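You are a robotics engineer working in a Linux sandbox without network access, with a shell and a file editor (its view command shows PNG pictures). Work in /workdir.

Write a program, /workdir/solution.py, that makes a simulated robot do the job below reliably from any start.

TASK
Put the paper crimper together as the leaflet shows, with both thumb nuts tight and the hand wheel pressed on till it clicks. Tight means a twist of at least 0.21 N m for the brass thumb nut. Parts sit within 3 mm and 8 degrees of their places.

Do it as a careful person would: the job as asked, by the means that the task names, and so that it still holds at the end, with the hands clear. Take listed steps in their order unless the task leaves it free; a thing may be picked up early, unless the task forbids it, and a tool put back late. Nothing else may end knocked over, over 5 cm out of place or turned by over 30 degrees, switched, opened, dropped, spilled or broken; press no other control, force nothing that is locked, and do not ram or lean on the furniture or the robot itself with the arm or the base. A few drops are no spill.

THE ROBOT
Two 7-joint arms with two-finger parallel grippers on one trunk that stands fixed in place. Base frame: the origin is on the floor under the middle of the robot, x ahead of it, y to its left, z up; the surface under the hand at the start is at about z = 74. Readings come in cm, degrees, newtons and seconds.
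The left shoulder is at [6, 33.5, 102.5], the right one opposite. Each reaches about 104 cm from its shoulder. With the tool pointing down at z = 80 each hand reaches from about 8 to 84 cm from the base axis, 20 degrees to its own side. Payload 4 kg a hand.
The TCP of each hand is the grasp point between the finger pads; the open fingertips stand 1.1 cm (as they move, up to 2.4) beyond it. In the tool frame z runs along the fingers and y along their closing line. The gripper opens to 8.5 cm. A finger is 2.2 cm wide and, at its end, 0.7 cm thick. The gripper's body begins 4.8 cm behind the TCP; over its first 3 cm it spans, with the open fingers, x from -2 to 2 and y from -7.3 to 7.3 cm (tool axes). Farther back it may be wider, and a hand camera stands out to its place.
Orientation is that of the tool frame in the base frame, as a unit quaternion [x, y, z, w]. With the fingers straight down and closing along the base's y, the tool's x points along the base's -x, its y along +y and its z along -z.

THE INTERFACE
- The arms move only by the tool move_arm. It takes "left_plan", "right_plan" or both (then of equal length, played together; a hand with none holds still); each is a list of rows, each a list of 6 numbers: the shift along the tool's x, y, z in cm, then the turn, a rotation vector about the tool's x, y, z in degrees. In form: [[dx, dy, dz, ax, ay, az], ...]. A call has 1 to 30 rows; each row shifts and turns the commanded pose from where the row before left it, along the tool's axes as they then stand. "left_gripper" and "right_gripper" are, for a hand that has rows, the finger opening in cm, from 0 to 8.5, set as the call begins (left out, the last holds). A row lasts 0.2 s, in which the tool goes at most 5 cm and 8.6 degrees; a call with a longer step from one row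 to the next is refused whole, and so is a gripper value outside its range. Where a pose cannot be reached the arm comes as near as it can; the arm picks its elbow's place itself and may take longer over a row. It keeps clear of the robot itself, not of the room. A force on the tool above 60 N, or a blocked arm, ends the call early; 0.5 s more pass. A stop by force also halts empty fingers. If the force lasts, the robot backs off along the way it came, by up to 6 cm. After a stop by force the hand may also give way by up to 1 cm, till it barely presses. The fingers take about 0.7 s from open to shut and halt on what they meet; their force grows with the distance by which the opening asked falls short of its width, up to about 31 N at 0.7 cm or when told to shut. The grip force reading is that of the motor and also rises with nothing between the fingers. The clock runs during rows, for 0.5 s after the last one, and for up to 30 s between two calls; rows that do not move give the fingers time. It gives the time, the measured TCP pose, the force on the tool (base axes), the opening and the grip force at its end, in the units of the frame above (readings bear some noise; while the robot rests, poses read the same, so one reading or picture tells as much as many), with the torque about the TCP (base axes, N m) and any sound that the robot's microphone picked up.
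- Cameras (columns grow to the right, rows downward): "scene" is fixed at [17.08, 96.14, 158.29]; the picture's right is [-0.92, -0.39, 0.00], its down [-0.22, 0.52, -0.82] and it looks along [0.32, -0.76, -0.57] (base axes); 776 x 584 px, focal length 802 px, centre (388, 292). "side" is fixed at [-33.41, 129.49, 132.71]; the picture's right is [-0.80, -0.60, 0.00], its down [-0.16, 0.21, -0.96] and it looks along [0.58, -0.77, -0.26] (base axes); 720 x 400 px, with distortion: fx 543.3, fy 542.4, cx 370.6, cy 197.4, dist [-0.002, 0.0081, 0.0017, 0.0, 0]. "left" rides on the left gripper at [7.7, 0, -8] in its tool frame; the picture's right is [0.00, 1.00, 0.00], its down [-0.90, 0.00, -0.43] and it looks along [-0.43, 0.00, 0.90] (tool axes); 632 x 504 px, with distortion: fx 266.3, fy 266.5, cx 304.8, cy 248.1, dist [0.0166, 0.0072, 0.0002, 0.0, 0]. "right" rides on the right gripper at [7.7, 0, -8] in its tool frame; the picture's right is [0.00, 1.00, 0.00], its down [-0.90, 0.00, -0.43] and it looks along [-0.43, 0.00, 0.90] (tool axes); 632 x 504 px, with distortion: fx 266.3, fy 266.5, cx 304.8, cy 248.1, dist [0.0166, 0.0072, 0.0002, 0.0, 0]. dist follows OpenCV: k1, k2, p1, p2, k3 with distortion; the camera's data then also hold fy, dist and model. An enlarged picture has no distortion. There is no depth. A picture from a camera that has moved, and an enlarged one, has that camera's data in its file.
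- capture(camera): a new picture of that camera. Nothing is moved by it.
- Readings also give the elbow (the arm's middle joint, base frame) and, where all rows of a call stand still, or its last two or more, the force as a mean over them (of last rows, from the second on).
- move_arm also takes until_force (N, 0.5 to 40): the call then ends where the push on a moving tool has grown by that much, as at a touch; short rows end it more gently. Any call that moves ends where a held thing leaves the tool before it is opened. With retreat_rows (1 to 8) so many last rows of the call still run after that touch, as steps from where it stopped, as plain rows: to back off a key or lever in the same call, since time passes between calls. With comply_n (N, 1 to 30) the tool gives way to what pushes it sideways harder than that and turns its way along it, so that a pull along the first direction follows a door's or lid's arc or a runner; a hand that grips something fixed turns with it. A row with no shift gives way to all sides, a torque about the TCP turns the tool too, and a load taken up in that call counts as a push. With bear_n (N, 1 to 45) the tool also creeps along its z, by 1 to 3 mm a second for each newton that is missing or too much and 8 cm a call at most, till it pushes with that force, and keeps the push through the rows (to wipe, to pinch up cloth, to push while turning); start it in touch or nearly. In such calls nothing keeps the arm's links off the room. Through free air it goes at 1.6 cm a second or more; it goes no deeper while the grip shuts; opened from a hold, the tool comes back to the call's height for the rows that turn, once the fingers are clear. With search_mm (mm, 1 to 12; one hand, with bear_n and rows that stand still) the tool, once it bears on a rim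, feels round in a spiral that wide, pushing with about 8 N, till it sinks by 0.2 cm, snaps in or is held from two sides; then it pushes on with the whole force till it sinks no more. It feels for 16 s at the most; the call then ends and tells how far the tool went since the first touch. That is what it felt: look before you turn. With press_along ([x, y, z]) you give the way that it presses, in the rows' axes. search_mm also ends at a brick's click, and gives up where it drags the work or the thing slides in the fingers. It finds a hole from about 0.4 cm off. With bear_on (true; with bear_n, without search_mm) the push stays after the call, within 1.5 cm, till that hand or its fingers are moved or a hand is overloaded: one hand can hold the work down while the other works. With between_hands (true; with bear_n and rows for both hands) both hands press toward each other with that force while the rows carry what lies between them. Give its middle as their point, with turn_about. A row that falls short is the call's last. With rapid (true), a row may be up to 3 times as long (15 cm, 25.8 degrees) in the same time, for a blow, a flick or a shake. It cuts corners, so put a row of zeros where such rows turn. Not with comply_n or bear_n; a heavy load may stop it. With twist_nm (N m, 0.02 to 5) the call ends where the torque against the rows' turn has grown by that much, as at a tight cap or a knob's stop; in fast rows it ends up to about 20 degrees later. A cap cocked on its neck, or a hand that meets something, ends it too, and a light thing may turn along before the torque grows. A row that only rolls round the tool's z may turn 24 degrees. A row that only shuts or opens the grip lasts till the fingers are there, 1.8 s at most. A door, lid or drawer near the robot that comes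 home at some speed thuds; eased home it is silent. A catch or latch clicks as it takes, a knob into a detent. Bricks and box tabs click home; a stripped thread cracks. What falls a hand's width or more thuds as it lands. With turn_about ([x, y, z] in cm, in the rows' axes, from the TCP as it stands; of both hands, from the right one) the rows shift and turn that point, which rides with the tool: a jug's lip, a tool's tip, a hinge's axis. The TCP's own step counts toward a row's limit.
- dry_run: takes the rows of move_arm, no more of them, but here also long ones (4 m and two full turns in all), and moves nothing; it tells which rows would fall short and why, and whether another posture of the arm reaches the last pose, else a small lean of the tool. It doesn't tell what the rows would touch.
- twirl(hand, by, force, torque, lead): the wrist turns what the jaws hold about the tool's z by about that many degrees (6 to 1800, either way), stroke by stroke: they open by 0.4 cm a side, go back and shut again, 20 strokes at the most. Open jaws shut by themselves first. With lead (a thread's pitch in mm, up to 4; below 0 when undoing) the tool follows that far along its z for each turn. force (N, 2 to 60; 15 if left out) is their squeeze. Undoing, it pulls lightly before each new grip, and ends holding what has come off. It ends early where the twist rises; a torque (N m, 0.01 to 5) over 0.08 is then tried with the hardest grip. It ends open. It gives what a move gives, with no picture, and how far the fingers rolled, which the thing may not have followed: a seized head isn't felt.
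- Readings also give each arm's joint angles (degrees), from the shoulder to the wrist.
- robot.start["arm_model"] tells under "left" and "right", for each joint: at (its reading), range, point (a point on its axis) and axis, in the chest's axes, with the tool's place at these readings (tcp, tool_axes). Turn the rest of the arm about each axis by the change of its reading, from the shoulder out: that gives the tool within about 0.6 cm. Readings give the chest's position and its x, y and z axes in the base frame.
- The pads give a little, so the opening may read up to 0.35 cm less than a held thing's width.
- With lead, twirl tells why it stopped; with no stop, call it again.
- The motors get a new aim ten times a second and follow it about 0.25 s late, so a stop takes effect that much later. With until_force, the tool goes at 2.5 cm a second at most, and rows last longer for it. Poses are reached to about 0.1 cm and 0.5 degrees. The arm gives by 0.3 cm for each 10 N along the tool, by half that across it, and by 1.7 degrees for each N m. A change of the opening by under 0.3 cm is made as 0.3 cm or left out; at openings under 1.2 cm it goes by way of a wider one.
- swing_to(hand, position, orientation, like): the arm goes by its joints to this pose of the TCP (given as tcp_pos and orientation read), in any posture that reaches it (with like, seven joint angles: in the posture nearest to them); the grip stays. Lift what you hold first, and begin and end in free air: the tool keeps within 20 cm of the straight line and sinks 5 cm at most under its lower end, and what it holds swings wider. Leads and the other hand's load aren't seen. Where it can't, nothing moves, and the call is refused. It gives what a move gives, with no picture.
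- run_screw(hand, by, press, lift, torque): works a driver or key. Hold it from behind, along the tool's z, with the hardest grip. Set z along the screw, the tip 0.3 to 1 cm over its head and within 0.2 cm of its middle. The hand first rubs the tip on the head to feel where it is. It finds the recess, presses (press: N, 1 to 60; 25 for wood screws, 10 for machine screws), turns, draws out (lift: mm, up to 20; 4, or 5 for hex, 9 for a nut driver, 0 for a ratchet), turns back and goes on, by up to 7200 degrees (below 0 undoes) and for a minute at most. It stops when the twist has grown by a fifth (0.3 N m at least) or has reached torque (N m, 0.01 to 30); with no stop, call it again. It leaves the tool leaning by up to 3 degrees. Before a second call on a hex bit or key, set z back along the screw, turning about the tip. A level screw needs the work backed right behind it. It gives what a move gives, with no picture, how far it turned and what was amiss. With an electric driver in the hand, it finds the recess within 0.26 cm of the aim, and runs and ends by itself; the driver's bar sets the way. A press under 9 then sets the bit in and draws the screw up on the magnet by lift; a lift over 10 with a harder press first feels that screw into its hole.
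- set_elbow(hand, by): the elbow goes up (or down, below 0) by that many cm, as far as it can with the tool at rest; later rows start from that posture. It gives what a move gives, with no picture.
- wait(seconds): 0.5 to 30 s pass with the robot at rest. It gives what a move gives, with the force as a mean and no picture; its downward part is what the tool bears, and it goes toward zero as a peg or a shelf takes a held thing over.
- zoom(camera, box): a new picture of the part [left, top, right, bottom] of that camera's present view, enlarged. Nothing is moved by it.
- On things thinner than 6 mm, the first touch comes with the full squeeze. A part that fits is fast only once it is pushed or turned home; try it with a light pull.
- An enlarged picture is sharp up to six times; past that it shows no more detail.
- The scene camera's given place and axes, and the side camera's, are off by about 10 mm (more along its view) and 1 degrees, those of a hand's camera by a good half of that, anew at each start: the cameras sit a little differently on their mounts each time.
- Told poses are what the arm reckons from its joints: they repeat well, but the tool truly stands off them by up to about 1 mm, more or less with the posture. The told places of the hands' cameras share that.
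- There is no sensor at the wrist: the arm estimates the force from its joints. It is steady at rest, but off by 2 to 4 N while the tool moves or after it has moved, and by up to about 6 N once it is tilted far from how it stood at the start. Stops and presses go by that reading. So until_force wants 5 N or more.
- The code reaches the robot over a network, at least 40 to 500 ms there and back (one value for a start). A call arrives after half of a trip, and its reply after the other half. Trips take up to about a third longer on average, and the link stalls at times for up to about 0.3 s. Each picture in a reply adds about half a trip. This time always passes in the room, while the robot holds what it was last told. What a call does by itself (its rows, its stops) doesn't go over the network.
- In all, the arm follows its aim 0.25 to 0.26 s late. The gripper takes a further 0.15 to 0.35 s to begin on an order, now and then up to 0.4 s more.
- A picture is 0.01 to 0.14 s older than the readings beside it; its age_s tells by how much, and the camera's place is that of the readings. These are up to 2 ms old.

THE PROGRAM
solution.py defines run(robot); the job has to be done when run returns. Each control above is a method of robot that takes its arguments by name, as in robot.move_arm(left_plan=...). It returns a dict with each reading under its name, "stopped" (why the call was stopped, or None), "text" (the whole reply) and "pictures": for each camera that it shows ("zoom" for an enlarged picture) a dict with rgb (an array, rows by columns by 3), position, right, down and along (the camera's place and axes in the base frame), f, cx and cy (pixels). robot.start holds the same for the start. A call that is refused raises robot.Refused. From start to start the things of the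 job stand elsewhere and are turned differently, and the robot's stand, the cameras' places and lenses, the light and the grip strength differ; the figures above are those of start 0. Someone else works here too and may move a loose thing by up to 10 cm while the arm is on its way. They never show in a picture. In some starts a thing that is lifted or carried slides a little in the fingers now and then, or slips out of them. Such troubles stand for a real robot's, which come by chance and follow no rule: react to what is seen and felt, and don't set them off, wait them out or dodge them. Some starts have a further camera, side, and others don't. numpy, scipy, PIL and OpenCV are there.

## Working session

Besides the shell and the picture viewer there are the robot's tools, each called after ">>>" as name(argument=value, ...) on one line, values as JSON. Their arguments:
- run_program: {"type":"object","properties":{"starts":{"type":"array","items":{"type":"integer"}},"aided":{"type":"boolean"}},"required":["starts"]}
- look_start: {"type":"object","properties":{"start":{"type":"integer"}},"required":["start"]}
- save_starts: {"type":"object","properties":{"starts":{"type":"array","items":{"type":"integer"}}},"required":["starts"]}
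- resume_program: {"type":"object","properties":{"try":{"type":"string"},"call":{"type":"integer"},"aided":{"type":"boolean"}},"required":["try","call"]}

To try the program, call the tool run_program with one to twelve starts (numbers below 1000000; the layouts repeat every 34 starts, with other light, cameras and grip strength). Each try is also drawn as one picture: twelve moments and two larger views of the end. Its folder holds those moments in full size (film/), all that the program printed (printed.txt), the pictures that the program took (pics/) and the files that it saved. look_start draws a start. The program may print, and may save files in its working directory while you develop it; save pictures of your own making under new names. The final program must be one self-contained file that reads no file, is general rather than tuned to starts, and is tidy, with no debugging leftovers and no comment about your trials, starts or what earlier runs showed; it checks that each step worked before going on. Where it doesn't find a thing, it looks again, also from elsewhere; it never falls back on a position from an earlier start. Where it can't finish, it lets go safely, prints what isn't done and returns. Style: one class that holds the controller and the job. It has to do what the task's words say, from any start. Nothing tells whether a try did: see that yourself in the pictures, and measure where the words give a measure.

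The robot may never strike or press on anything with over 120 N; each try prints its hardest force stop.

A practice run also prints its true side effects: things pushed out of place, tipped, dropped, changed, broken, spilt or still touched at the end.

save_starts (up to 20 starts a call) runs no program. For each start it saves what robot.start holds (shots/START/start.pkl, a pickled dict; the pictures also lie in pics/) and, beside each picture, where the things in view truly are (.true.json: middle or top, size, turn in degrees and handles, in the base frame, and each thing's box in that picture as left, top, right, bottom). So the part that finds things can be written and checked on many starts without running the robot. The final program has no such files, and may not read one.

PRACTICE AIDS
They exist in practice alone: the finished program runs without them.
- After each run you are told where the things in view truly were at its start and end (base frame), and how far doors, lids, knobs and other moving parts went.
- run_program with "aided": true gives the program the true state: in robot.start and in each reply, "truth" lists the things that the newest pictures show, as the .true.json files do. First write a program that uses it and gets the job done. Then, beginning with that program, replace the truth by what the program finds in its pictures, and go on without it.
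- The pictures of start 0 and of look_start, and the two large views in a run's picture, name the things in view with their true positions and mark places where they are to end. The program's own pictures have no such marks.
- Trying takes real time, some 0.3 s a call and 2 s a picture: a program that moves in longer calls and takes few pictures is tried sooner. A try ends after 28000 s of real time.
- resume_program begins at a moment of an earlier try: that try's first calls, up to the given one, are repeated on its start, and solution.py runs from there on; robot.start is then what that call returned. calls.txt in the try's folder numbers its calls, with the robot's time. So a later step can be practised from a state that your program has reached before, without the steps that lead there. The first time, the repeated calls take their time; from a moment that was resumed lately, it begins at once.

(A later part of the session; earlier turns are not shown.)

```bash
s=s.replace("""        for p in job.parts: p.seat = p.seat and SEATS[p.seat.name]
""","")
s=s.replace("len(job.done)","len(job.filled)")
s=s.replace("""    def choose(s, *a, **k):
        open(f"state_{s.robot.n:04d}.pkl", "wb").write(s.snap())
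""","""    def move_part(s, *a):
        open(f"state_{s.robot.n:04d}.pkl", "wb").write(s.snap()); return super().move_part(*a)
    def choose(s, *a, **k):
""")
open(p,'w').write(s)
p='/workdir/t13.py'; s=open(p).read()
s=s.replace("c=Crimper(Record(start={})); c.frame,c.parts=truth_parts(s);","c=Crimper(Record(start={h+k:v for h in SHOULDER for k,v in (('_tcp_pos',[0,0,0]),('_orientation',[0,1,0,0]))})); c.frame,c.parts=truth_parts(s); c.board=c.frame;")
s=s.replace("[x for x in seats if x.name not in c.done]","c.vacant(seats)").replace("c.done.append(m.goal.seat.name); m.part.seat=m.goal.seat","c.filled.append(m.goal.seat); c.forget(m.part)").replace("np.arccos(-T[2,2])","np.arccos(min(1,-T[2,2]))")
open(p,'w').write(s)
E
export OMP_NUM_THREADS=1 OPENBLAS_NUM_THREADS=1; python3 t13.py 12 18 9 | cut -c1-130
```

```text
{'wood': 1140, 'purple': 258, 'teal': 258, 'bearing': 5280, 'bridge': 436, 'nut': 288, 'wheel': 1152} 1.449462652206421
== 12 [54.5 -1.5]
rear wooden block          l c0.1 w4.2 pick 47/-79/36 l0 put 65/-57/64 l0 tcp [ 0. -0. -1.] cam [ 0. -1.] 0.0 s
front wooden block         r c0.2 w4.2 pick 50/-52/41 l0 put 54/53/47 l0 tcp [ 0. -0. -1.] cam [-0.  1.] 0.0 s
purple roller              l c0.6 w3.0 pick 64/-80/62 l0 put 60/-54/57 l0 tcp [-0.   0.   1.8] cam [-0. -1.] 0.5 s
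lower left bearing block   l c0.8 w3.7 pick 43/-5/32 l0 put 57/30/54 l0 tcp [-0.  -0.  -2.5] cam [1. 0.] 1.6 s
lower right bearing block  l c1.2 w3.7 pick 51/-10/42 l0 put 65/-139/68 l0 tcp [-0.  -0.  -2.5] cam [-1.  0.] 1.7 s
teal roller                r c0.2 w3.0 pick 64/81/61 l0 put 59/57/58 l0 tcp [-0.   0.   1.5] cam [0. 1.] 0.0 s
upper right bearing block  r c1.3 w3.7 pick 43/50/31 l0 put 56/-27/57 l0 tcp [-0.  -0.  -2.5] cam [1. 0.] 2.9 s
TABLE bearing              l c2.6 w2.2 pick 68/-130/67 l17 put 59/-23/74 l30 tcp [-0.   0.4  2.2] cam [-0.  -0.9] 1.2 s
upper left bearing block   l c0.5 w2.2 pick 46/-42/34 l0 put 57/-62/57 l0 tcp [-0.   1.6  2.2] cam [-0. -1.] 0.7 s
bridge                     l c0.1 w4.8 pick 57/102/50 l0 put 62/-54/65 l0 tcp [-0.   0.   1.7] cam [-0. -1.] 0.0 s
right thumb nut            r c0.3 w2.7 pick 44/-80/33 l0 put 58/3/62 l0 tcp [-0.   0.   2.1] cam [0.9 0.5] 0.2 s
left thumb nut             r c0.8 w2.7 pick 57/-36/53 l15 put 63/-9/69 l0 tcp [-0.   0.   2.4] cam [0.9 0.5] 0.0 s
hand wheel                 r c0.0 w4.4 pick 54/89/47 l0 put 54/66/51 l0 tcp [-0.  -0.4  1.3] cam [0. 1.] 0.7 s
== 18 [59.5 -1.5]
rear wooden block          r c0.1 w4.2 pick 50/21/40 l0 put 68/62/69 l0 tcp [ 0. -0. -1.] cam [-0.  1.] 0.1 s
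front wooden block         l c0.9 w4.2 pick 46/-40/41 l17 put 60/-54/56 l0 tcp [-0.   0.   1.6] cam [-0. -1.] 0.1 s
purple roller              l c0.5 w3.0 pick 66/-80/61 l5 put 64/-57/64 l0 tcp [-0.   0.   1.8] cam [-0. -1.] 0.6 s
lower left bearing block   l c0.8 w3.7 pick 53/49/45 l0 put 61/27/61 l0 tcp [-0.  -0.  -2.5] cam [1. 0.] 3.9 s
lower right bearing block  l c1.0 w3.7 pick 47/-66/34 l8 put 66/43/63 l8 tcp [0.3 0.  2.5] cam [ 1. -0.] 1.7 s
teal roller                r c0.2 w3.0 pick 66/81/60 l5 put 63/59/65 l0 tcp [-0.   0.   1.5] cam [0. 1.] 0.0 s
upper left bearing block   r c1.2 w2.2 pick 65/67/51 l14 put 66/58/67 l8 tcp [ 0.   1.3 -2.2] cam [-0.  1.] 1.1 s
upper right bearing block  r c1.5 w2.2 pick 63/-34/53 l24 put 58/-105/56 l8 tcp [0.  1.8 1.4] cam [-0. -1.] 0.4 s
bridge                     l c0.3 w4.8 pick 62/101/58 l0 put 66/-57/71 l0 tcp [-0.   0.   1.7] cam [-0. -1.] 0.0 s
right thumb nut            r c0.3 w2.7 pick 53/-57/44 l0 put 63/5/68 l0 tcp [-0.   0.   2.1] cam [0.9 0.5] 0.2 s
left thumb nut             l c1.3 w2.7 pick 66/-96/55 l20 put 61/-1/66 l0 tcp [-0.   0.   2.4] cam [ 0.9 -0.5] 0.1 s
hand wheel                 r c0.2 w4.4 pick 59/89/54 l0 put 59/68/57 l0 tcp [-0.  -0.4  1.3] cam [0. 1.] 0.7 s
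== 9 [69.5  3.5]
front wooden block         l c0.2 w4.2 pick 48/68/29 l8 put 66/-63/65 l0 tcp [ 0. -0. -1.] cam [ 0. -1.] 0.1 s
rear wooden block          l c3.6 w4.2 pick 72/91/78 l22 put 71/-81/74 l23 tcp [ 0.   0.6 -1.5] cam [ 0.  -0.9] 0.1 s
purple roller              l c1.6 w3.0 pick 70/-93/58 l17 put 69/-70/71 l8 tcp [-0.   0.2  1.8] cam [-0. -1.] 0.6 s
lower left bearing block   l c1.0 w3.7 pick 65/7/63 l0 put 68/20/74 l0 tcp [-0.  -0.  -2.5] cam [1. 0.] 3.3 s
lower right bearing block  l c1.9 w3.7 pick 53/90/41 l15 put 67/39/58 l15 tcp [0.6 0.  2.4] cam [ 1. -0.] 0.5 s
teal roller                r c1.3 w3.0 pick 70/85/59 l17 put 67/62/59 l12 tcp [-0.  -0.2  1.8] cam [-0.  1.] 0.1 s
upper left bearing block   l c0.7 w2.2 pick 61/30/56 l0 put 68/-72/76 l0 tcp [ 0.   1.6 -2.2] cam [ 0. -1.] 0.4 s
TABLE bearing              l c0.6 w3.7 pick 64/146/61 l0 put 55/33/46 l0 tcp [-0.  -0.  -1.9] cam [1. 0.] 0.8 s
upper right bearing block  r c1.1 w2.2 pick 55/62/43 l8 put 69/71/75 l8 tcp [-0.   1.8  2.1] cam [0. 1.] 0.5 s
bridge                     l c1.6 w4.8 pick 71/-90/77 l8 put 70/-69/78 l8 tcp [-0.   0.2  1.6] cam [-0. -1.] 0.1 s
right thumb nut            r c4.3 w2.7 pick 56/-91/49 l0 put 74/5/103 l0 tcp [-0.   0.   2.1] cam [0.9 0.5] 0.1 s
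TABLE nut                  r c1.8 w2.7 pick 66/-41/52 l15 put 54/74/37 l15 tcp [-0.   0.6  2.4] cam [0. 1.] 0.1 s
left thumb nut             l c0.4 w2.7 pick 55/-57/46 l0 put 68/-9/78 l0 tcp [-0.   0.   2.1] cam [ 0.9 -0.5] 0.2 s
hand wheel                 r c0.4 w4.4 pick 65/-96/57 l8 put 66/65/62 l8 tcp [ 0.  -0.4 -1.3] cam [-0.  1.] 0.9 s
```

```bash
cd /workdir; ls; wc -l src/*.py harness.py build.py; cat build.py
```

```text
build.py
cal008.pkl
dev.py
exp1.py
exp2.py
harness.py
lib0.py
mont.py
o1.txt
o2.txt
pics
runs
shots
solution.py
src
start0
t1.py
t10.py
t11.py
t12.py
t13.py
t14.py
t2.py
t3.py
t4.py
t5.py
t6.py
t7.py
t8.py
t9.py
v
  174 src/a_geom.py
  120 src/b_vision.py
  114 src/c_robot.py
  142 src/d_parts.py
  179 src/e_find.py
  542 src/f_job.py
   92 harness.py
   11 build.py
 1374 total
import sys,glob,base64
src=''.join(open(f).read() for f in sorted(glob.glob('/workdir/src/*.py')))
a=sys.argv[1:]
if a[:1]!=['final']:
    src+=open('/workdir/harness.py').read()
    if len(a)>=2 and a[0]!='-':
        st=open(glob.glob(f'/workdir/runs/{a[0]}*/state_{int(a[1]):04d}.pkl')[0],'rb').read()
        src+=f"RESUME_CALL, RESUME = {a[1]}, {base64.b64encode(st)!r}\n"
    else: src+="RESUME_CALL, RESUME = 0, None\n"
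    if len(a)>2: src+=a[2]+"\n"
compile(src,'s','exec'); open('/workdir/solution.py','w').write(src)
```

```bash
cd /workdir; cat src/f_job.py
```

```text
# ---------------------------------------------------------------- the job

PLAY, RELEASE, APPROACH, HOVER = 0.45, 0.22, 4.5, 0.8
PITCH, TWIST = 1.0, 0.32
SURE = dict(frame=0.7, wood=0.8, purple=0.78, teal=0.78, bridge=0.85, wheel=0.85, bearing=0.68, nut=0.85)
LOOKOUTS = [("right", (5, -22), 0), ("left", (5, 22), 0), ("left", (-12, 12), -50), ("right", (-12, -12), 50),
            ("right", (10, -34), -60), ("left", (10, 34), 60), ("left", (14, 4), -70), ("right", (14, -4), 70),
            ("right", (-24, -30), 0), ("left", (-24, 30), 0), ("left", (-26, 0), 0)]


class Crimper:
    """Controls the robot and puts the paper crimper together."""

    def __init__(self, robot):
        self.robot, self.state = robot, robot.start
        self.aim = {hand: self.tool(hand) for hand in SHOULDER}
        self.correction = {hand: np.eye(4) for hand in SHOULDER}
        self.mat, self.parked, self.heard = {}, set(), ""
        self.frame = self.board = self.held = None
        self.parts, self.filled, self.mishaps = [], [], []

    # ------------------------------------------------------------ readings and the model of the scene

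    def tool(self, hand):
        return pose(self.state[hand + "_tcp_pos"], Rotation.from_quat(self.state[hand + "_orientation"]).as_matrix())

    def width(self, hand):
        return float(np.clip(round(self.state[hand + "_grip_width"], 1), 0, 8.5))

    def holding(self):
        return -0.55 < self.state[self.held.hand + "_grip_width"] - self.held.width < 0.3

    def missing(self, kind):
        return COUNTS[kind] - sum(part.kind == kind for part in self.parts + self.filled)

    def vacant(self, seats):
        return [seat for seat in seats if all(seat.name != other.name for other in self.filled)]

    def forget(self, part):
        self.parts = [other for other in self.parts if other is not part]

    def things(self, without=None):
        """The shapes in the scene, with their poses."""
        things = [(FORMS["table"], np.eye(4))]
        if self.frame is not None:
            things += [(FORMS["board"], self.board), (FORMS["frame"], self.frame), (FORMS["leaflet"], self.board @ LEAFLET)]
        things += [(FORMS[seat.kind], self.frame @ seat.T) for seat in self.filled]
        return things + [(FORMS[part.kind], part.T) for part in self.parts if part is not without]

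    def world(self, without=None, near=None):
        """What the hands must keep clear of, or the part of it that is near a place."""
        things = self.things(without)
        planes = [planes for form, T in things for planes in placed(form, T)]
        points = np.concatenate([apply(T, form.skin) for form, T in things])
        if near is not None:
            planes = [body for body in planes if (body @ np.r_[near, 1]).max() < 19]
            points = points[np.linalg.norm(points - near, axis=1) < 19]
        return Record(bodies=hull(planes), points=points)

    def hand_with_load(self, hand):
        shape = gripper(self.width(hand), PLAY)
        if self.held is None or self.held.hand != hand:
            return shape
        form, T = FORMS[self.held.kind], self.held.T
        return Record(points=np.r_[shape.points, apply(T, form.skin[::3])],
                      bodies=hull([solid.planes for solid in shape.solids] + placed(form, T)))

    # ------------------------------------------------------------ moving

    def note(self, reply):
        """Take in the readings of a call, and tell whether it ran to its end."""
        self.state = reply
        self.heard += str(reply.get("heard", ""))
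        return not reply["stopped"]

    def send(self, hand, rows, opening=None, **options):
        if opening is not None:
            options[hand + "_gripper"] = float(np.clip(opening, 0, 8.5))
        self.parked.discard(hand)
        return all(self.note(self.robot.move_arm(**{hand + "_plan": rows[first:first + 30]}, **options))
                   for first in range(0, len(rows), 30))

    def play(self, hand, poses, **options):
        """Lead the tool through poses. Rows count from the commanded pose, which is tracked with the readings' help."""
        ran = self.send(hand, rows_through([self.aim[hand], *poses]), **options)
        trust = 0.4 if ran and "bear_n" not in options and gap(poses[-1], self.tool(hand))[0] < 0.35 else 1
        self.aim[hand] = nudged(poses[-1], trust * offset(poses[-1], self.tool(hand)))
        if self.held and self.held.hand == hand and not self.holding():
            raise RuntimeError(f"the {self.held.kind} has left the fingers")
        return ran

    def grip(self, hand, opening):
        self.send(hand, [[0.0] * 6] * 3, opening)

    def reach(self, hand, goal):
        """Go to a pose nearby, and correct until the readings agree."""
        for _ in range(3):
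            self.play(hand, [goal])
            miss, angle = gap(self.tool(hand), goal)
            if miss < 0.1 and angle < 0.4:
                break

    def press(self, hand, way, force, **options):
        """Bear along a direction with a force."""
        along = self.tool(hand)[:3, :3].T @ way
        self.play(hand, [self.aim[hand]] * 6, bear_n=force, press_along=along.tolist(), **options)

    def route(self, hand, goal):
        """The lowest way up, across and down to a pose that leaves room round the hand and its load."""
        start, world, body = self.tool(hand), self.world(), self.hand_with_load(hand)
        bearings = [np.degrees(np.arctan2(*(wrist_of(T) - SHOULDER[hand])[1::-1])) for T in (start, goal)]
        spin = posture(hand, goal)[1] - posture(hand, start, self.state[hand + "_elbow"])[1] + bearings[1] - bearings[0]
        for height in max(start[2, 3], goal[2, 3]) + np.arange(0, 21, 2):
            A, B = (shift(z=height - T[2, 3]) @ T for T in (start, goal))
            across = np.array([within_reach(hand, T) for T in [A] + between(A, B, spin)])
            if clearance(body, across, world).min() > 1.5:
                break
        rise, fall = ([within_reach(hand, T) for T in between(*leg)] if gap(*leg)[0] > 0.1 else [] for leg in ((start, A), (B, goal)))
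        return rise + list(across[1:]) + fall

    def follow(self, hand, goal, opening=None):
        """Go to a pose through free air."""
        if not self.play(hand, self.route(hand, goal), opening=opening) or gap(self.tool(hand), goal)[0] > 2:
            raise RuntimeError(f"the {hand} arm fell short on its way: {self.state['stopped']}")

    def park(self, hand):
        if hand not in self.parked:
            self.follow(hand, pointing_down((36, np.sign(SHOULDER[hand][1]) * 44, 102), 0))
            self.parked.add(hand)

    def travel(self, hand, goal, opening=None):
        """Go to a pose with the other hand out of the way."""
        self.park(OTHER[hand])
        self.follow(hand, goal, opening)

    def back_out(self, hand, opening=None):
        """Open the fingers, if asked to, and draw them straight back."""
        if opening is not None:
            self.held = None
            self.grip(hand, opening)
        self.play(hand, [within_reach(hand, self.aim[hand] @ shift(z=-step)) for step in (0.5, 1.5, 3, APPROACH)])

    # ------------------------------------------------------------ seeing

    def look(self, hand, place, radius, without=None):
        """An enlarged picture of what lies within a radius of a place, and what is known to block it."""
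        camera = self.tool(hand) @ MOUNT @ self.correction[hand]
        local = apply(inverse(camera), place)
        size = PICTURE.size * np.clip(2 * radius / max(local[2], 1) * PICTURE.f / PICTURE.size[1], 0.2, 1)
        corner = np.clip(local[:2] / max(local[2], 1) * PICTURE.f + PICTURE.centre - size / 2, 0, PICTURE.size - size)
        reply = self.robot.zoom(camera=hand, box=[int(v) for v in (*corner, *(corner + size))])
        view = make_view(reply["pictures"]["zoom"], self.correction[hand])
        view.mat = self.mat.setdefault(hand, mat_tint(view))
        view.hand = placed(gripper(self.width(hand)).in_sight, self.tool(hand), 0.1)
        view.on_mat = 0 if self.board is None else mat_mask(view, self.board)
        self.block(view, without)
        return view

    def block(self, view, without=None, frame=True):
        things = [(form, T) for form, T in self.things(without)[2:] if frame or form is not FORMS["frame"]]
        view.blockers = hull(view.hand + [planes for form, T in things for planes in placed(form, T, -0.03)])

    def look_from(self, hand, place, distance, turned, radius, lean=(0, 0, 0)):
        """Look down on a place, the camera turned by so much from the side that is far from the shoulder."""
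        heading = np.degrees(np.arctan2(*(place - SHOULDER[hand])[1::-1])) * (turned != 0) + turned
        self.travel(hand, viewpoint(hand, place, distance, heading, lean), 8.5)
        return self.look(hand, place, radius)

    def sight_frame(self, hand):
        """Search for the frame from high up."""
        places = [(62, 0), (58, 18), (58, -18), (74, 0), (44, 0)] if self.frame is None else [self.frame[:2, 3]] * 2
        for attempt, place in enumerate(places):
            self.mat.pop(hand, None)
            view = self.look_from(hand, np.r_[place, TABLE + 1], 45 - 3 * attempt, 0, 24)
            self.block(view, frame=False)
            for spot in spots("frame", view, hull(view.hand), 2):
                T, sureness = locate("frame", view, spot, None)
                if sureness > SURE["frame"]:
                    return view, T
        raise RuntimeError("the frame is not in sight")

    def measure_frame(self, hand, guess, distance, turned, lean):
        """Look at the whole frame, which is within a few cm of the guess. Gives the view, and its pose or None."""
        view, fits = self.look_from(hand, guess[:3, 3] + 3 * EZ, distance, turned, 15, lean * EY), []
        self.block(view, frame=False)
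        for dx, dy in ((0, 0), (1, 1), (1, -1), (-1, 1), (-1, -1)):
            T = fit(FORMS["frame"], shift(dx, dy) @ guess, view, view.blockers, (2, 2, 2, 1, 1, 2), 1.5)[0]
            fits.append(fit(FORMS["frame"], T, view, view.blockers, (2, 2, 2, 1, 1, 2), 0.4))
        T, agreement = max(fits, key=lambda result: result[1])
        return view, T if agreement > 0.65 else None

    def calibrate(self, hand):
        """Find the frame, and from views of it from several sides how the hand's camera truly sits."""
        view, frame = self.sight_frame(hand)
        sightings = [(view.told, inverse(view.camera) @ frame)]
        self.correction[hand], frame = hand_eye(sightings, self.correction[hand], frame)
        for standpoint in ((30, -80, 0), (26, 1, -0.3), (30, 80, 0), (33, 40, -0.15), (33, -40, -0.15)):
            view, T = self.measure_frame(hand, frame, *standpoint)
            if T is not None:
                sightings.append((view.told, inverse(view.camera) @ T))
                self.correction[hand], frame = hand_eye(sightings, self.correction[hand], frame)
            if len(sightings) == 4:
                self.frame = self.board = frame if self.frame is None else nudged(frame, offset(frame, self.frame) / 2)
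                return
        raise RuntimeError("the frame can't be measured")

    def frame_in(self, view):
        """The frame's pose as a close view shows it."""
        self.block(view, frame=False)
        frame, agreement = fit(FORMS["frame"], self.frame, view, view.blockers, (0.15, 0.15, 0.1, 0.15, 0.15, 0.25), 0.35)
        self.block(view)
        return frame if agreement > 0.5 else self.frame

    def survey(self, hand, place, turned):
        """Look down on a place near the frame, and note the parts there that aren't known yet."""
        view = self.look_from(hand, apply(self.board, (*place, 0)), 42, turned, 22)
        for kind in filter(self.missing, COUNTS):
            known = [(form, T) for form, T in self.things() if form is FORMS[kind] or (kind == "bridge" and form is FORMS["frame"])]
            masked = hull(view.hand + [planes for form, T in known for planes in placed(form, T, 0.5)])
            for spot in spots(kind, view, masked, self.missing(kind) + 2):
                if self.missing(kind):
                    guesses = [self.board @ HOLDERS[kind]] if kind in HOLDERS else []
                    T, sureness = locate(kind, view, spot, self.world(near=spot), guesses)
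                    if sureness > SURE[kind] and all(gap(T, other)[0] > 1.5 for _, other in self.things()[4:]):
                        self.parts.append(Record(kind=kind, T=T))
                        self.block(view)

    def search(self, kinds):
        """Look from one place after another until no part of these kinds is missing."""
        for lookout in LOOKOUTS:
            if not any(self.missing(kind) for kind in kinds):
                return
            self.survey(*lookout)

    def look_again(self, hand, part):
        """Measure a loose part from close by; it is forgotten if it isn't there any more."""
        form, place = FORMS[part.kind], part.T[:3, 3]
        view = self.look(hand, place, form.radius + 2.5, part)
        T, sureness = locate(part.kind, view, place, self.world(part, place), [part.T], 1.2)
        if sureness < SURE[part.kind] - 0.1:
            self.forget(part)
            return False
        part.T = min(T @ SYMMETRIES[part.kind], key=lambda same: gap(same, part.T)[1])
        return True

    def inspect(self, hand, seat):
        """Find a part on the line into its seat. Gives the seat's pose, how far the part is short of it, and how sure that is."""
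        form, results = FORMS[seat.kind], []
        view = self.look(hand, apply(self.frame, seat.T[:3, 3]), form.radius + 4)
        maps, blockers = evidence(seat.kind, view, 1.0), view.blockers
        view.hand = view.hand + placed(form, self.frame @ seat.T, 0.3)
        frame = self.frame_in(view)
        view.blockers, home, way = blockers, frame @ seat.T, frame[:3, :3] @ seat.way
        sigmas, yaws = np.r_[0.07 + 0.3 * np.abs(seat.way), 1, 1, 1], (0,)
        if seat.kind == "nut":
            sigmas[5], yaws = 10, (0, 10, 20)
        for short, yaw in product(np.arange(0, seat.entry + 0.3, 0.35), yaws):
            T, agreement = fit(form, pose(short * way) @ home @ turn(EZ, yaw), view, blockers, sigmas, 0.25)
            results.append((merit(seat.kind, T, agreement, view, maps) - 0.02 * short, (T - home)[:3, 3] @ way))
        sureness, short = max(results)
        return home, short, sureness

    # ------------------------------------------------------------ choosing how to hold and move a part

    @staticmethod
    def easiest(tools, costs, shape, world, sweep):
        """Of a few tool poses, the cheapest that leaves room for the hand, also backed out and along a sweep."""
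        best = (np.inf, None)
        for index in np.argsort(costs)[:6]:
            if costs[index] >= best[0]:
                break
            T = tools[index]
            room = clearance(shape, T[None], world)[0]
            if room > 0.1:
                way = [T @ shift(z=-step) for step in (1.5, 3)] + [pose(share * sweep[index]) @ T for share in (0.3, 0.65, 1)]
                room = min(room, clearance(shape, np.array(way), world).min())
                if room > 0.1:
                    best = min(best, (costs[index] + (max(0.45 - room, 0) / 0.3) ** 2, index))
        return best

    def wariness(self, tools):
        """A cost for tool poses that are like those at which something went wrong."""
        return sum(3 * np.exp(-((tools - T)[..., :3, 3] ** 2).sum(-1) - ((tools - T)[..., :3, :3] ** 2).sum((-1, -2)) / 0.25)
                   for T in self.mishaps)

    def plan(self, part, goals, limit):
        """The cheapest hand and grasp, below a limit, to take a part to one of the goals, or None."""
        options, choices, best, seat = grasps(part.kind), [], None, goals[0].seat
        targets, sweeps, extra = (np.array([getattr(goal, name) for goal in goals]) for name in ("T", "sweep", "cost"))
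        picks, puts = part.T @ SYMMETRIES[part.kind][:, None] @ options.poses, targets[:, None] @ options.poses
        raised, lifts = puts.copy(), np.tile(2.5 * EZ, (len(picks), 1))
        raised[..., :3, 3] += sweeps[:, None]
        for hand in ["right"] if seat and seat.kind == "wheel" else SHOULDER:
            pick_costs = np.maximum(strain(hand, picks), strain(hand, picks @ shift(z=-APPROACH))) + self.wariness(picks)
            put_costs = np.maximum(strain(hand, puts), strain(hand, raised))
            if seat and seat.kind == "nut":
                span, roll, _ = posture(hand, raised)
                put_costs = np.where((puts[..., 2, 2] < -0.9999) & (span < REACH + 2.5),
                                     np.abs(roll) / 200 + (np.maximum(span - 68, 0) / 3) ** 2, np.inf)
            put_costs = put_costs + extra[:, None] + self.wariness(puts)
            bounds = options.costs + pick_costs.min(0) + put_costs.min(0) + 0.15 * (hand in self.parked)
            choices += [(bounds[j], hand, j, pick_costs[:, j], put_costs[:, j]) for j in np.flatnonzero(bounds < limit)]
        here, there = self.world(part, part.T[:3, 3]), self.world(part, targets[:, :3, 3].mean(0))
        for bound, hand, j, pick_costs, put_costs in sorted(choices, key=lambda choice: choice[0]):
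            if bound >= limit:
                break
            width = options.widths[j]
            pick_cost, i = self.easiest(picks[:, j], pick_costs, gripper(width, PLAY), here, lifts)
            if i is None:
                continue
            put_cost, k = self.easiest(puts[:, j], put_costs, gripper(width, RELEASE), there, sweeps)
            cost = bound + pick_cost - pick_costs.min() + put_cost - put_costs.min()
            if cost < limit:
                limit, best = cost, Record(part=part, hand=hand, width=width, goal=goals[k], cost=cost,
                                           grasp=options.poses[j], symmetry=SYMMETRIES[part.kind][i])
        return best

    def seat_goals(self, seats):
        return [Record(T=self.frame @ seat.T @ same, sweep=self.frame[:3, :3] @ seat.way * (seat.entry + HOVER), cost=0,
                       seat=seat, symmetry=same) for seat in seats for same in SYMMETRIES[seat.kind]]

    def table_goals(self, part, attitudes):
        """Poses for setting a part down on the freest spot before the board, from pairs of attitude and cost."""
        others = [other.T[:3, 3] for other in self.parts if other is not part] + [np.zeros(3)]
        spot = max(apply(self.board, [(-18, y, 0) for y in (0, -5, 5, -10, 10)]),
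                   key=lambda spot: min(np.linalg.norm(others - spot, axis=1).min(), 11))
        goals = []
        for T, cost in attitudes:
            T = pose(spot, T[:3, :3])
            T[2, 3] += TABLE - apply(T, FORMS[part.kind].corners)[:, 2].min()
            goals.append(Record(T=T, sweep=3 * EZ, cost=cost, seat=None))
        return goals

    def choose(self, seats):
        """The next move: a part straight to a seat; else onto the table the right way up, or halfway so, or as it lies."""
        kind, ready = seats[0].kind, seats[0].T
        tips = [(np.eye(4), 0)] + [(turn(axis, angle), 0.1 * abs(angle)) for axis in (EX, EY) for angle in (-15, -7.5, 7.5, 15)]
        upright = [(turn(EZ, yaw) @ tip @ ready @ same, cost + abs(yaw) / 100) for yaw in (0, -40, 40) for tip, cost in tips
                   for same in (np.eye(4), turn(EZ if kind in ("bridge", "nut") else EY, 180))]
        for stage in range(4):
            best = None
            for part in [part for part in self.parts if part.kind == kind]:
                level = nudged(part.T, np.r_[0, 0, 0, np.cross(upright_axis(part.T), EZ)])
                if stage == 0:
                    goals = self.seat_goals(seats)
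                elif stage == 1:
                    goals = self.table_goals(part, upright)
                else:
                    rest = ON_END if stage == 2 and kind == "nut" and level[2, 2] < -0.9 else level
                    goals = self.table_goals(part, [(turn(EZ, yaw) @ rest, 0) for yaw in range(0, 360, 30)])
                best = self.plan(part, goals, best.cost if best else 14) or best
            if best:
                return best
        raise RuntimeError(f"no {seats[0].name} is found within reach")

    # ------------------------------------------------------------ handling a part

    def pick(self, move):
        """Take a part as planned, unless it turns out to lie otherwise."""
        hand, part, planned = move.hand, move.part, move.part.T
        self.travel(hand, part.T @ move.symmetry @ move.grasp @ shift(z=-APPROACH), move.width + 2 * PLAY)
        if not self.look_again(hand, part) or gap(planned, part.T)[0] > 1 or gap(planned, part.T)[1] > 15:
            return
        tool = within_reach(hand, part.T @ move.symmetry @ move.grasp, reach=REACH + 0.3)
        if clearance(gripper(move.width, PLAY), tool[None], self.world(part, tool[:3, 3]))[0] < 0.02:
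            return
        self.reach(hand, within_reach(hand, tool @ shift(z=-3), reach=REACH + 0.3))
        if self.play(hand, [tool @ shift(z=-step) for step in (2, 1, 0.5, 0.25, 0)], until_force=10):
            self.grip(hand, 0)
            self.held = Record(hand=hand, kind=part.kind, width=move.width, T=inverse(move.grasp))
        if self.held is None or not self.holding():
            self.mishaps.append(tool)
            self.back_out(hand, move.width + 2 * PLAY)
            raise RuntimeError(f"the fingers missed the {part.kind}")
        self.forget(part)
        self.play(hand, [within_reach(hand, shift(z=step) @ tool) for step in (0.3, 0.8, 1.6, 2.8)])

    def measure_held(self):
        """Measure how the part sits between the fingers. Gives the view, with the part among what blocks it."""
        held, tool = self.held, self.tool(self.held.hand)
        form, pads = FORMS[held.kind], shift(z=fingertip(held.width) - 0.6)
        view = self.look(held.hand, apply(tool, held.T[:3, 3]), form.radius + 4)
        maps = evidence(held.kind, view, 1.0)

        def attempt(slide, sigmas, reach, doubt):
            T, agreement = fit(form, tool @ pads @ slide @ inverse(pads) @ held.T, view, view.blockers, sigmas, reach, tool[:3, :3])
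            return 0.4 * agreement + 0.6 * scores(outline(form, T, view, view.blockers), maps)[0][0] - doubt, T

        results = [attempt(np.eye(4), (0.1, 0.1, 0.06, 0.3, 0.4, 0.3), 0.3, 0)]
        results += [attempt(shift(x, 0, z) @ turn(EY, angle), (0.5, 0.1, 0.5, 0.5, 8, 0.5), 0.5, 0.03)
                    for x, z, angle in product((0, -0.5, 0.5), (0, 0.5), (0, -10, 10))]
        held.score, T = max(results, key=lambda result: result[0])
        held.T = inverse(tool) @ T
        view.hand = view.hand + placed(form, T, 0.1)
        return view

    def line_up(self, goal):
        """Measure the frame and the held part in one picture. Gives the tool's pose with the part in its seat."""
        seat = self.frame_in(self.measure_held()) @ goal.seat.T
        homes = seat @ SYMMETRIES[self.held.kind] @ inverse(self.held.T)
        return min(homes, key=lambda home: gap(home, self.tool(self.held.hand))[1])

    def insert(self, goal):
        """Slide the held part into its seat, feeling for the way in if it catches."""
        hand, seat, way = self.held.hand, goal.seat, unit(goal.sweep)
        self.travel(hand, within_reach(hand, pose(goal.sweep) @ goal.T @ inverse(self.held.T)))
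        for attempt in range(3):
            home = self.line_up(goal)
            if clearance(gripper(self.held.width), home[None], self.world(near=home[:3, 3]))[0] < 0:
                break

            def path(depths):
                return [within_reach(hand, pose(way * depth) @ home, reach=REACH + 0.3) for depth in depths]

            def short():
                return (self.tool(hand) - home)[:3, 3] @ way - seat.rest

            self.reach(hand, path([seat.entry + 0.4])[0])
            depths = np.r_[np.arange(seat.entry + 0.2, max(seat.entry - 0.65, seat.rest + 0.35), -0.15),
                           np.arange(seat.entry - 1, seat.rest + 0.5, -0.5), seat.rest + np.array([0.3, 0.15, 0, -0.15])]
            for _ in range(2):
                if short() > 0.25:
                    self.play(hand, path(depths[depths < short() + seat.rest]), until_force=10)
            if short() > 0.25:
                self.press(hand, -way, 10, search_mm=2 + attempt)
            home = self.line_up(goal)
            if short() < 0.35 and gap(self.tool(hand), home)[0] < 0.5 + seat.rest and gap(self.tool(hand), home)[1] < 5:
                return
            self.play(hand, [pose(way * rise) @ self.tool(hand) for rise in (0.3, max(seat.entry + HOVER - seat.rest - short(), 0.5))])
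        self.mishaps.append(goal.T @ inverse(self.held.T))
        raise RuntimeError(f"the {seat.name} won't go in")

    def screw_down(self, hand, seat):
        """Run a nut that sits on its stud down onto the bridge, and tighten it."""
        self.held = None
        self.grip(hand, 3.5)
        for _ in range(9):
            home, short, _ = self.inspect(hand, seat)
            place = home[:3, 3] + (np.clip(short, 0, seat.rest) + fingertip(2.7) - 0.45) * EZ
            self.reach(hand, within_reach(hand, pointing_down(place, attitude(self.tool(hand))[0]), place - 2.2 * EZ, REACH + 0.3))
            self.note(self.robot.twirl(hand=hand, by=900, force=15, torque=TWIST, lead=PITCH))
            self.aim[hand] = self.tool(hand)
            if "torque" in (self.state["stopped"] or ""):
                if self.inspect(hand, seat)[1] < 0.3:
                    return
                self.note(self.robot.twirl(hand=hand, by=-360, force=30, lead=-PITCH))
                self.aim[hand] = self.tool(hand)
                self.grip(hand, 3.5)
        raise RuntimeError(f"the {seat.name} won't tighten")

    def press_home(self, hand):
        """Push the wheel along its shaft till it clicks, the other hand's fingertips backing the far end."""
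        helper, way, start = OTHER[hand], self.frame[:3, 1], self.aim[hand]
        tip = apply(self.frame, (0, 9.35, 7.9))
        backing = within_reach(helper, pointing_down(tip, 90, -0.35 * EX) @ shift(1.1, 0, -fingertip(0)), tip, 71)
        self.follow(helper, pose(2.5 * way) @ backing, 0)
        self.play(helper, [pose(step * way) @ backing for step in (1.5, 0.8, 0.4, 0.2, 0)], until_force=7)
        for depth in np.arange(0.25, 2.3, 0.25):
            if "snap" in self.heard or "click" in self.heard or -way @ self.state[hand + "_wrist_force"] > 36:
                break
            self.play(hand, [pose((depth - step) * way) @ start for step in (0.12, 0)])
        self.play(hand, [pose(0.015 * (way @ self.state[hand + "_wrist_force"]) * way) @ self.aim[hand]])
        self.play(helper, [pose(step * way) @ backing for step in (1, 4)])
        self.park(helper)
        if "snap" not in self.heard and "click" not in self.heard:
            raise RuntimeError("the hand wheel didn't click")

    def set_aside(self, goal):
        """Set the held part down on the table, and note where it has come to lie."""
        held = self.held
        self.travel(held.hand, pose(goal.sweep) @ goal.T @ inverse(held.T))
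        self.measure_held()
        home = self.tool(held.hand)
        home[2, 3] += TABLE - apply(home @ held.T, FORMS[held.kind].corners)[:, 2].min()
        self.play(held.hand, [shift(z=z) @ home for z in (1.5, 1, 0.7, 0.5, 0.35, 0.2, 0.1, 0, -0.1)], until_force=7)
        self.back_out(held.hand, held.width + 2 * PLAY)
        self.parts.append(Record(kind=held.kind, T=home @ held.T))
        self.look_again(held.hand, self.parts[-1])

    def move_part(self, seats):
        """Bring one part into one of the seats, or a step nearer to that."""
        self.search([seats[0].kind])
        move = self.choose(seats)
        hand, seat = move.hand, move.goal.seat
        self.pick(move)
        if self.held is None:
            return
        if seat is None:
            self.set_aside(move.goal)
            return
        self.heard = ""
        self.insert(move.goal)
        if seat.kind == "nut":
            self.screw_down(hand, seat)
        if seat.kind == "wheel":
            self.press_home(hand)
        self.back_out(hand, max(move.width + 2 * RELEASE, self.width(hand)))
        _, short, sureness = self.inspect(hand, seat)
        self.filled.append(seat)

    def recover(self):
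        """After a mishap: put down what is still held, and look at everything afresh."""
        held = self.held
        if held and self.holding():
            lying = self.tool(held.hand) @ held.T
            level = nudged(lying, np.r_[0, 0, 0, np.cross(upright_axis(lying), EZ)])
            goals = self.table_goals(held, [(turn(EZ, yaw) @ level, 0) for yaw in range(0, 360, 30)])
            self.set_aside(min(goals, key=lambda goal: strain(held.hand, goal.T @ inverse(held.T))))
        self.held, self.parts = None, []
        self.search(COUNTS)

    def fit_parts(self, seats):
        """Fill the seats of one step of the leaflet."""
        for _ in range(8 * len(seats)):
            try:
                self.move_part(self.vacant(seats))
            except (RuntimeError, self.robot.Refused) as trouble:
                print("Starting this part again:", trouble)
                self.recover()
            if not self.vacant(seats):
                return
        raise RuntimeError("too many mishaps")

    def prepare(self):
        for hand, place, turned in LOOKOUTS[:2]:
            self.calibrate(hand)
            self.survey(hand, place, turned)
        self.search(COUNTS)

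    def run(self):
        self.prepare()
        for seats in STEPS:
            if self.vacant(seats):
                self.fit_parts(seats)
        for hand in SHOULDER:
            self.park(hand)


def run(robot):
    Crimper(robot).run()
```

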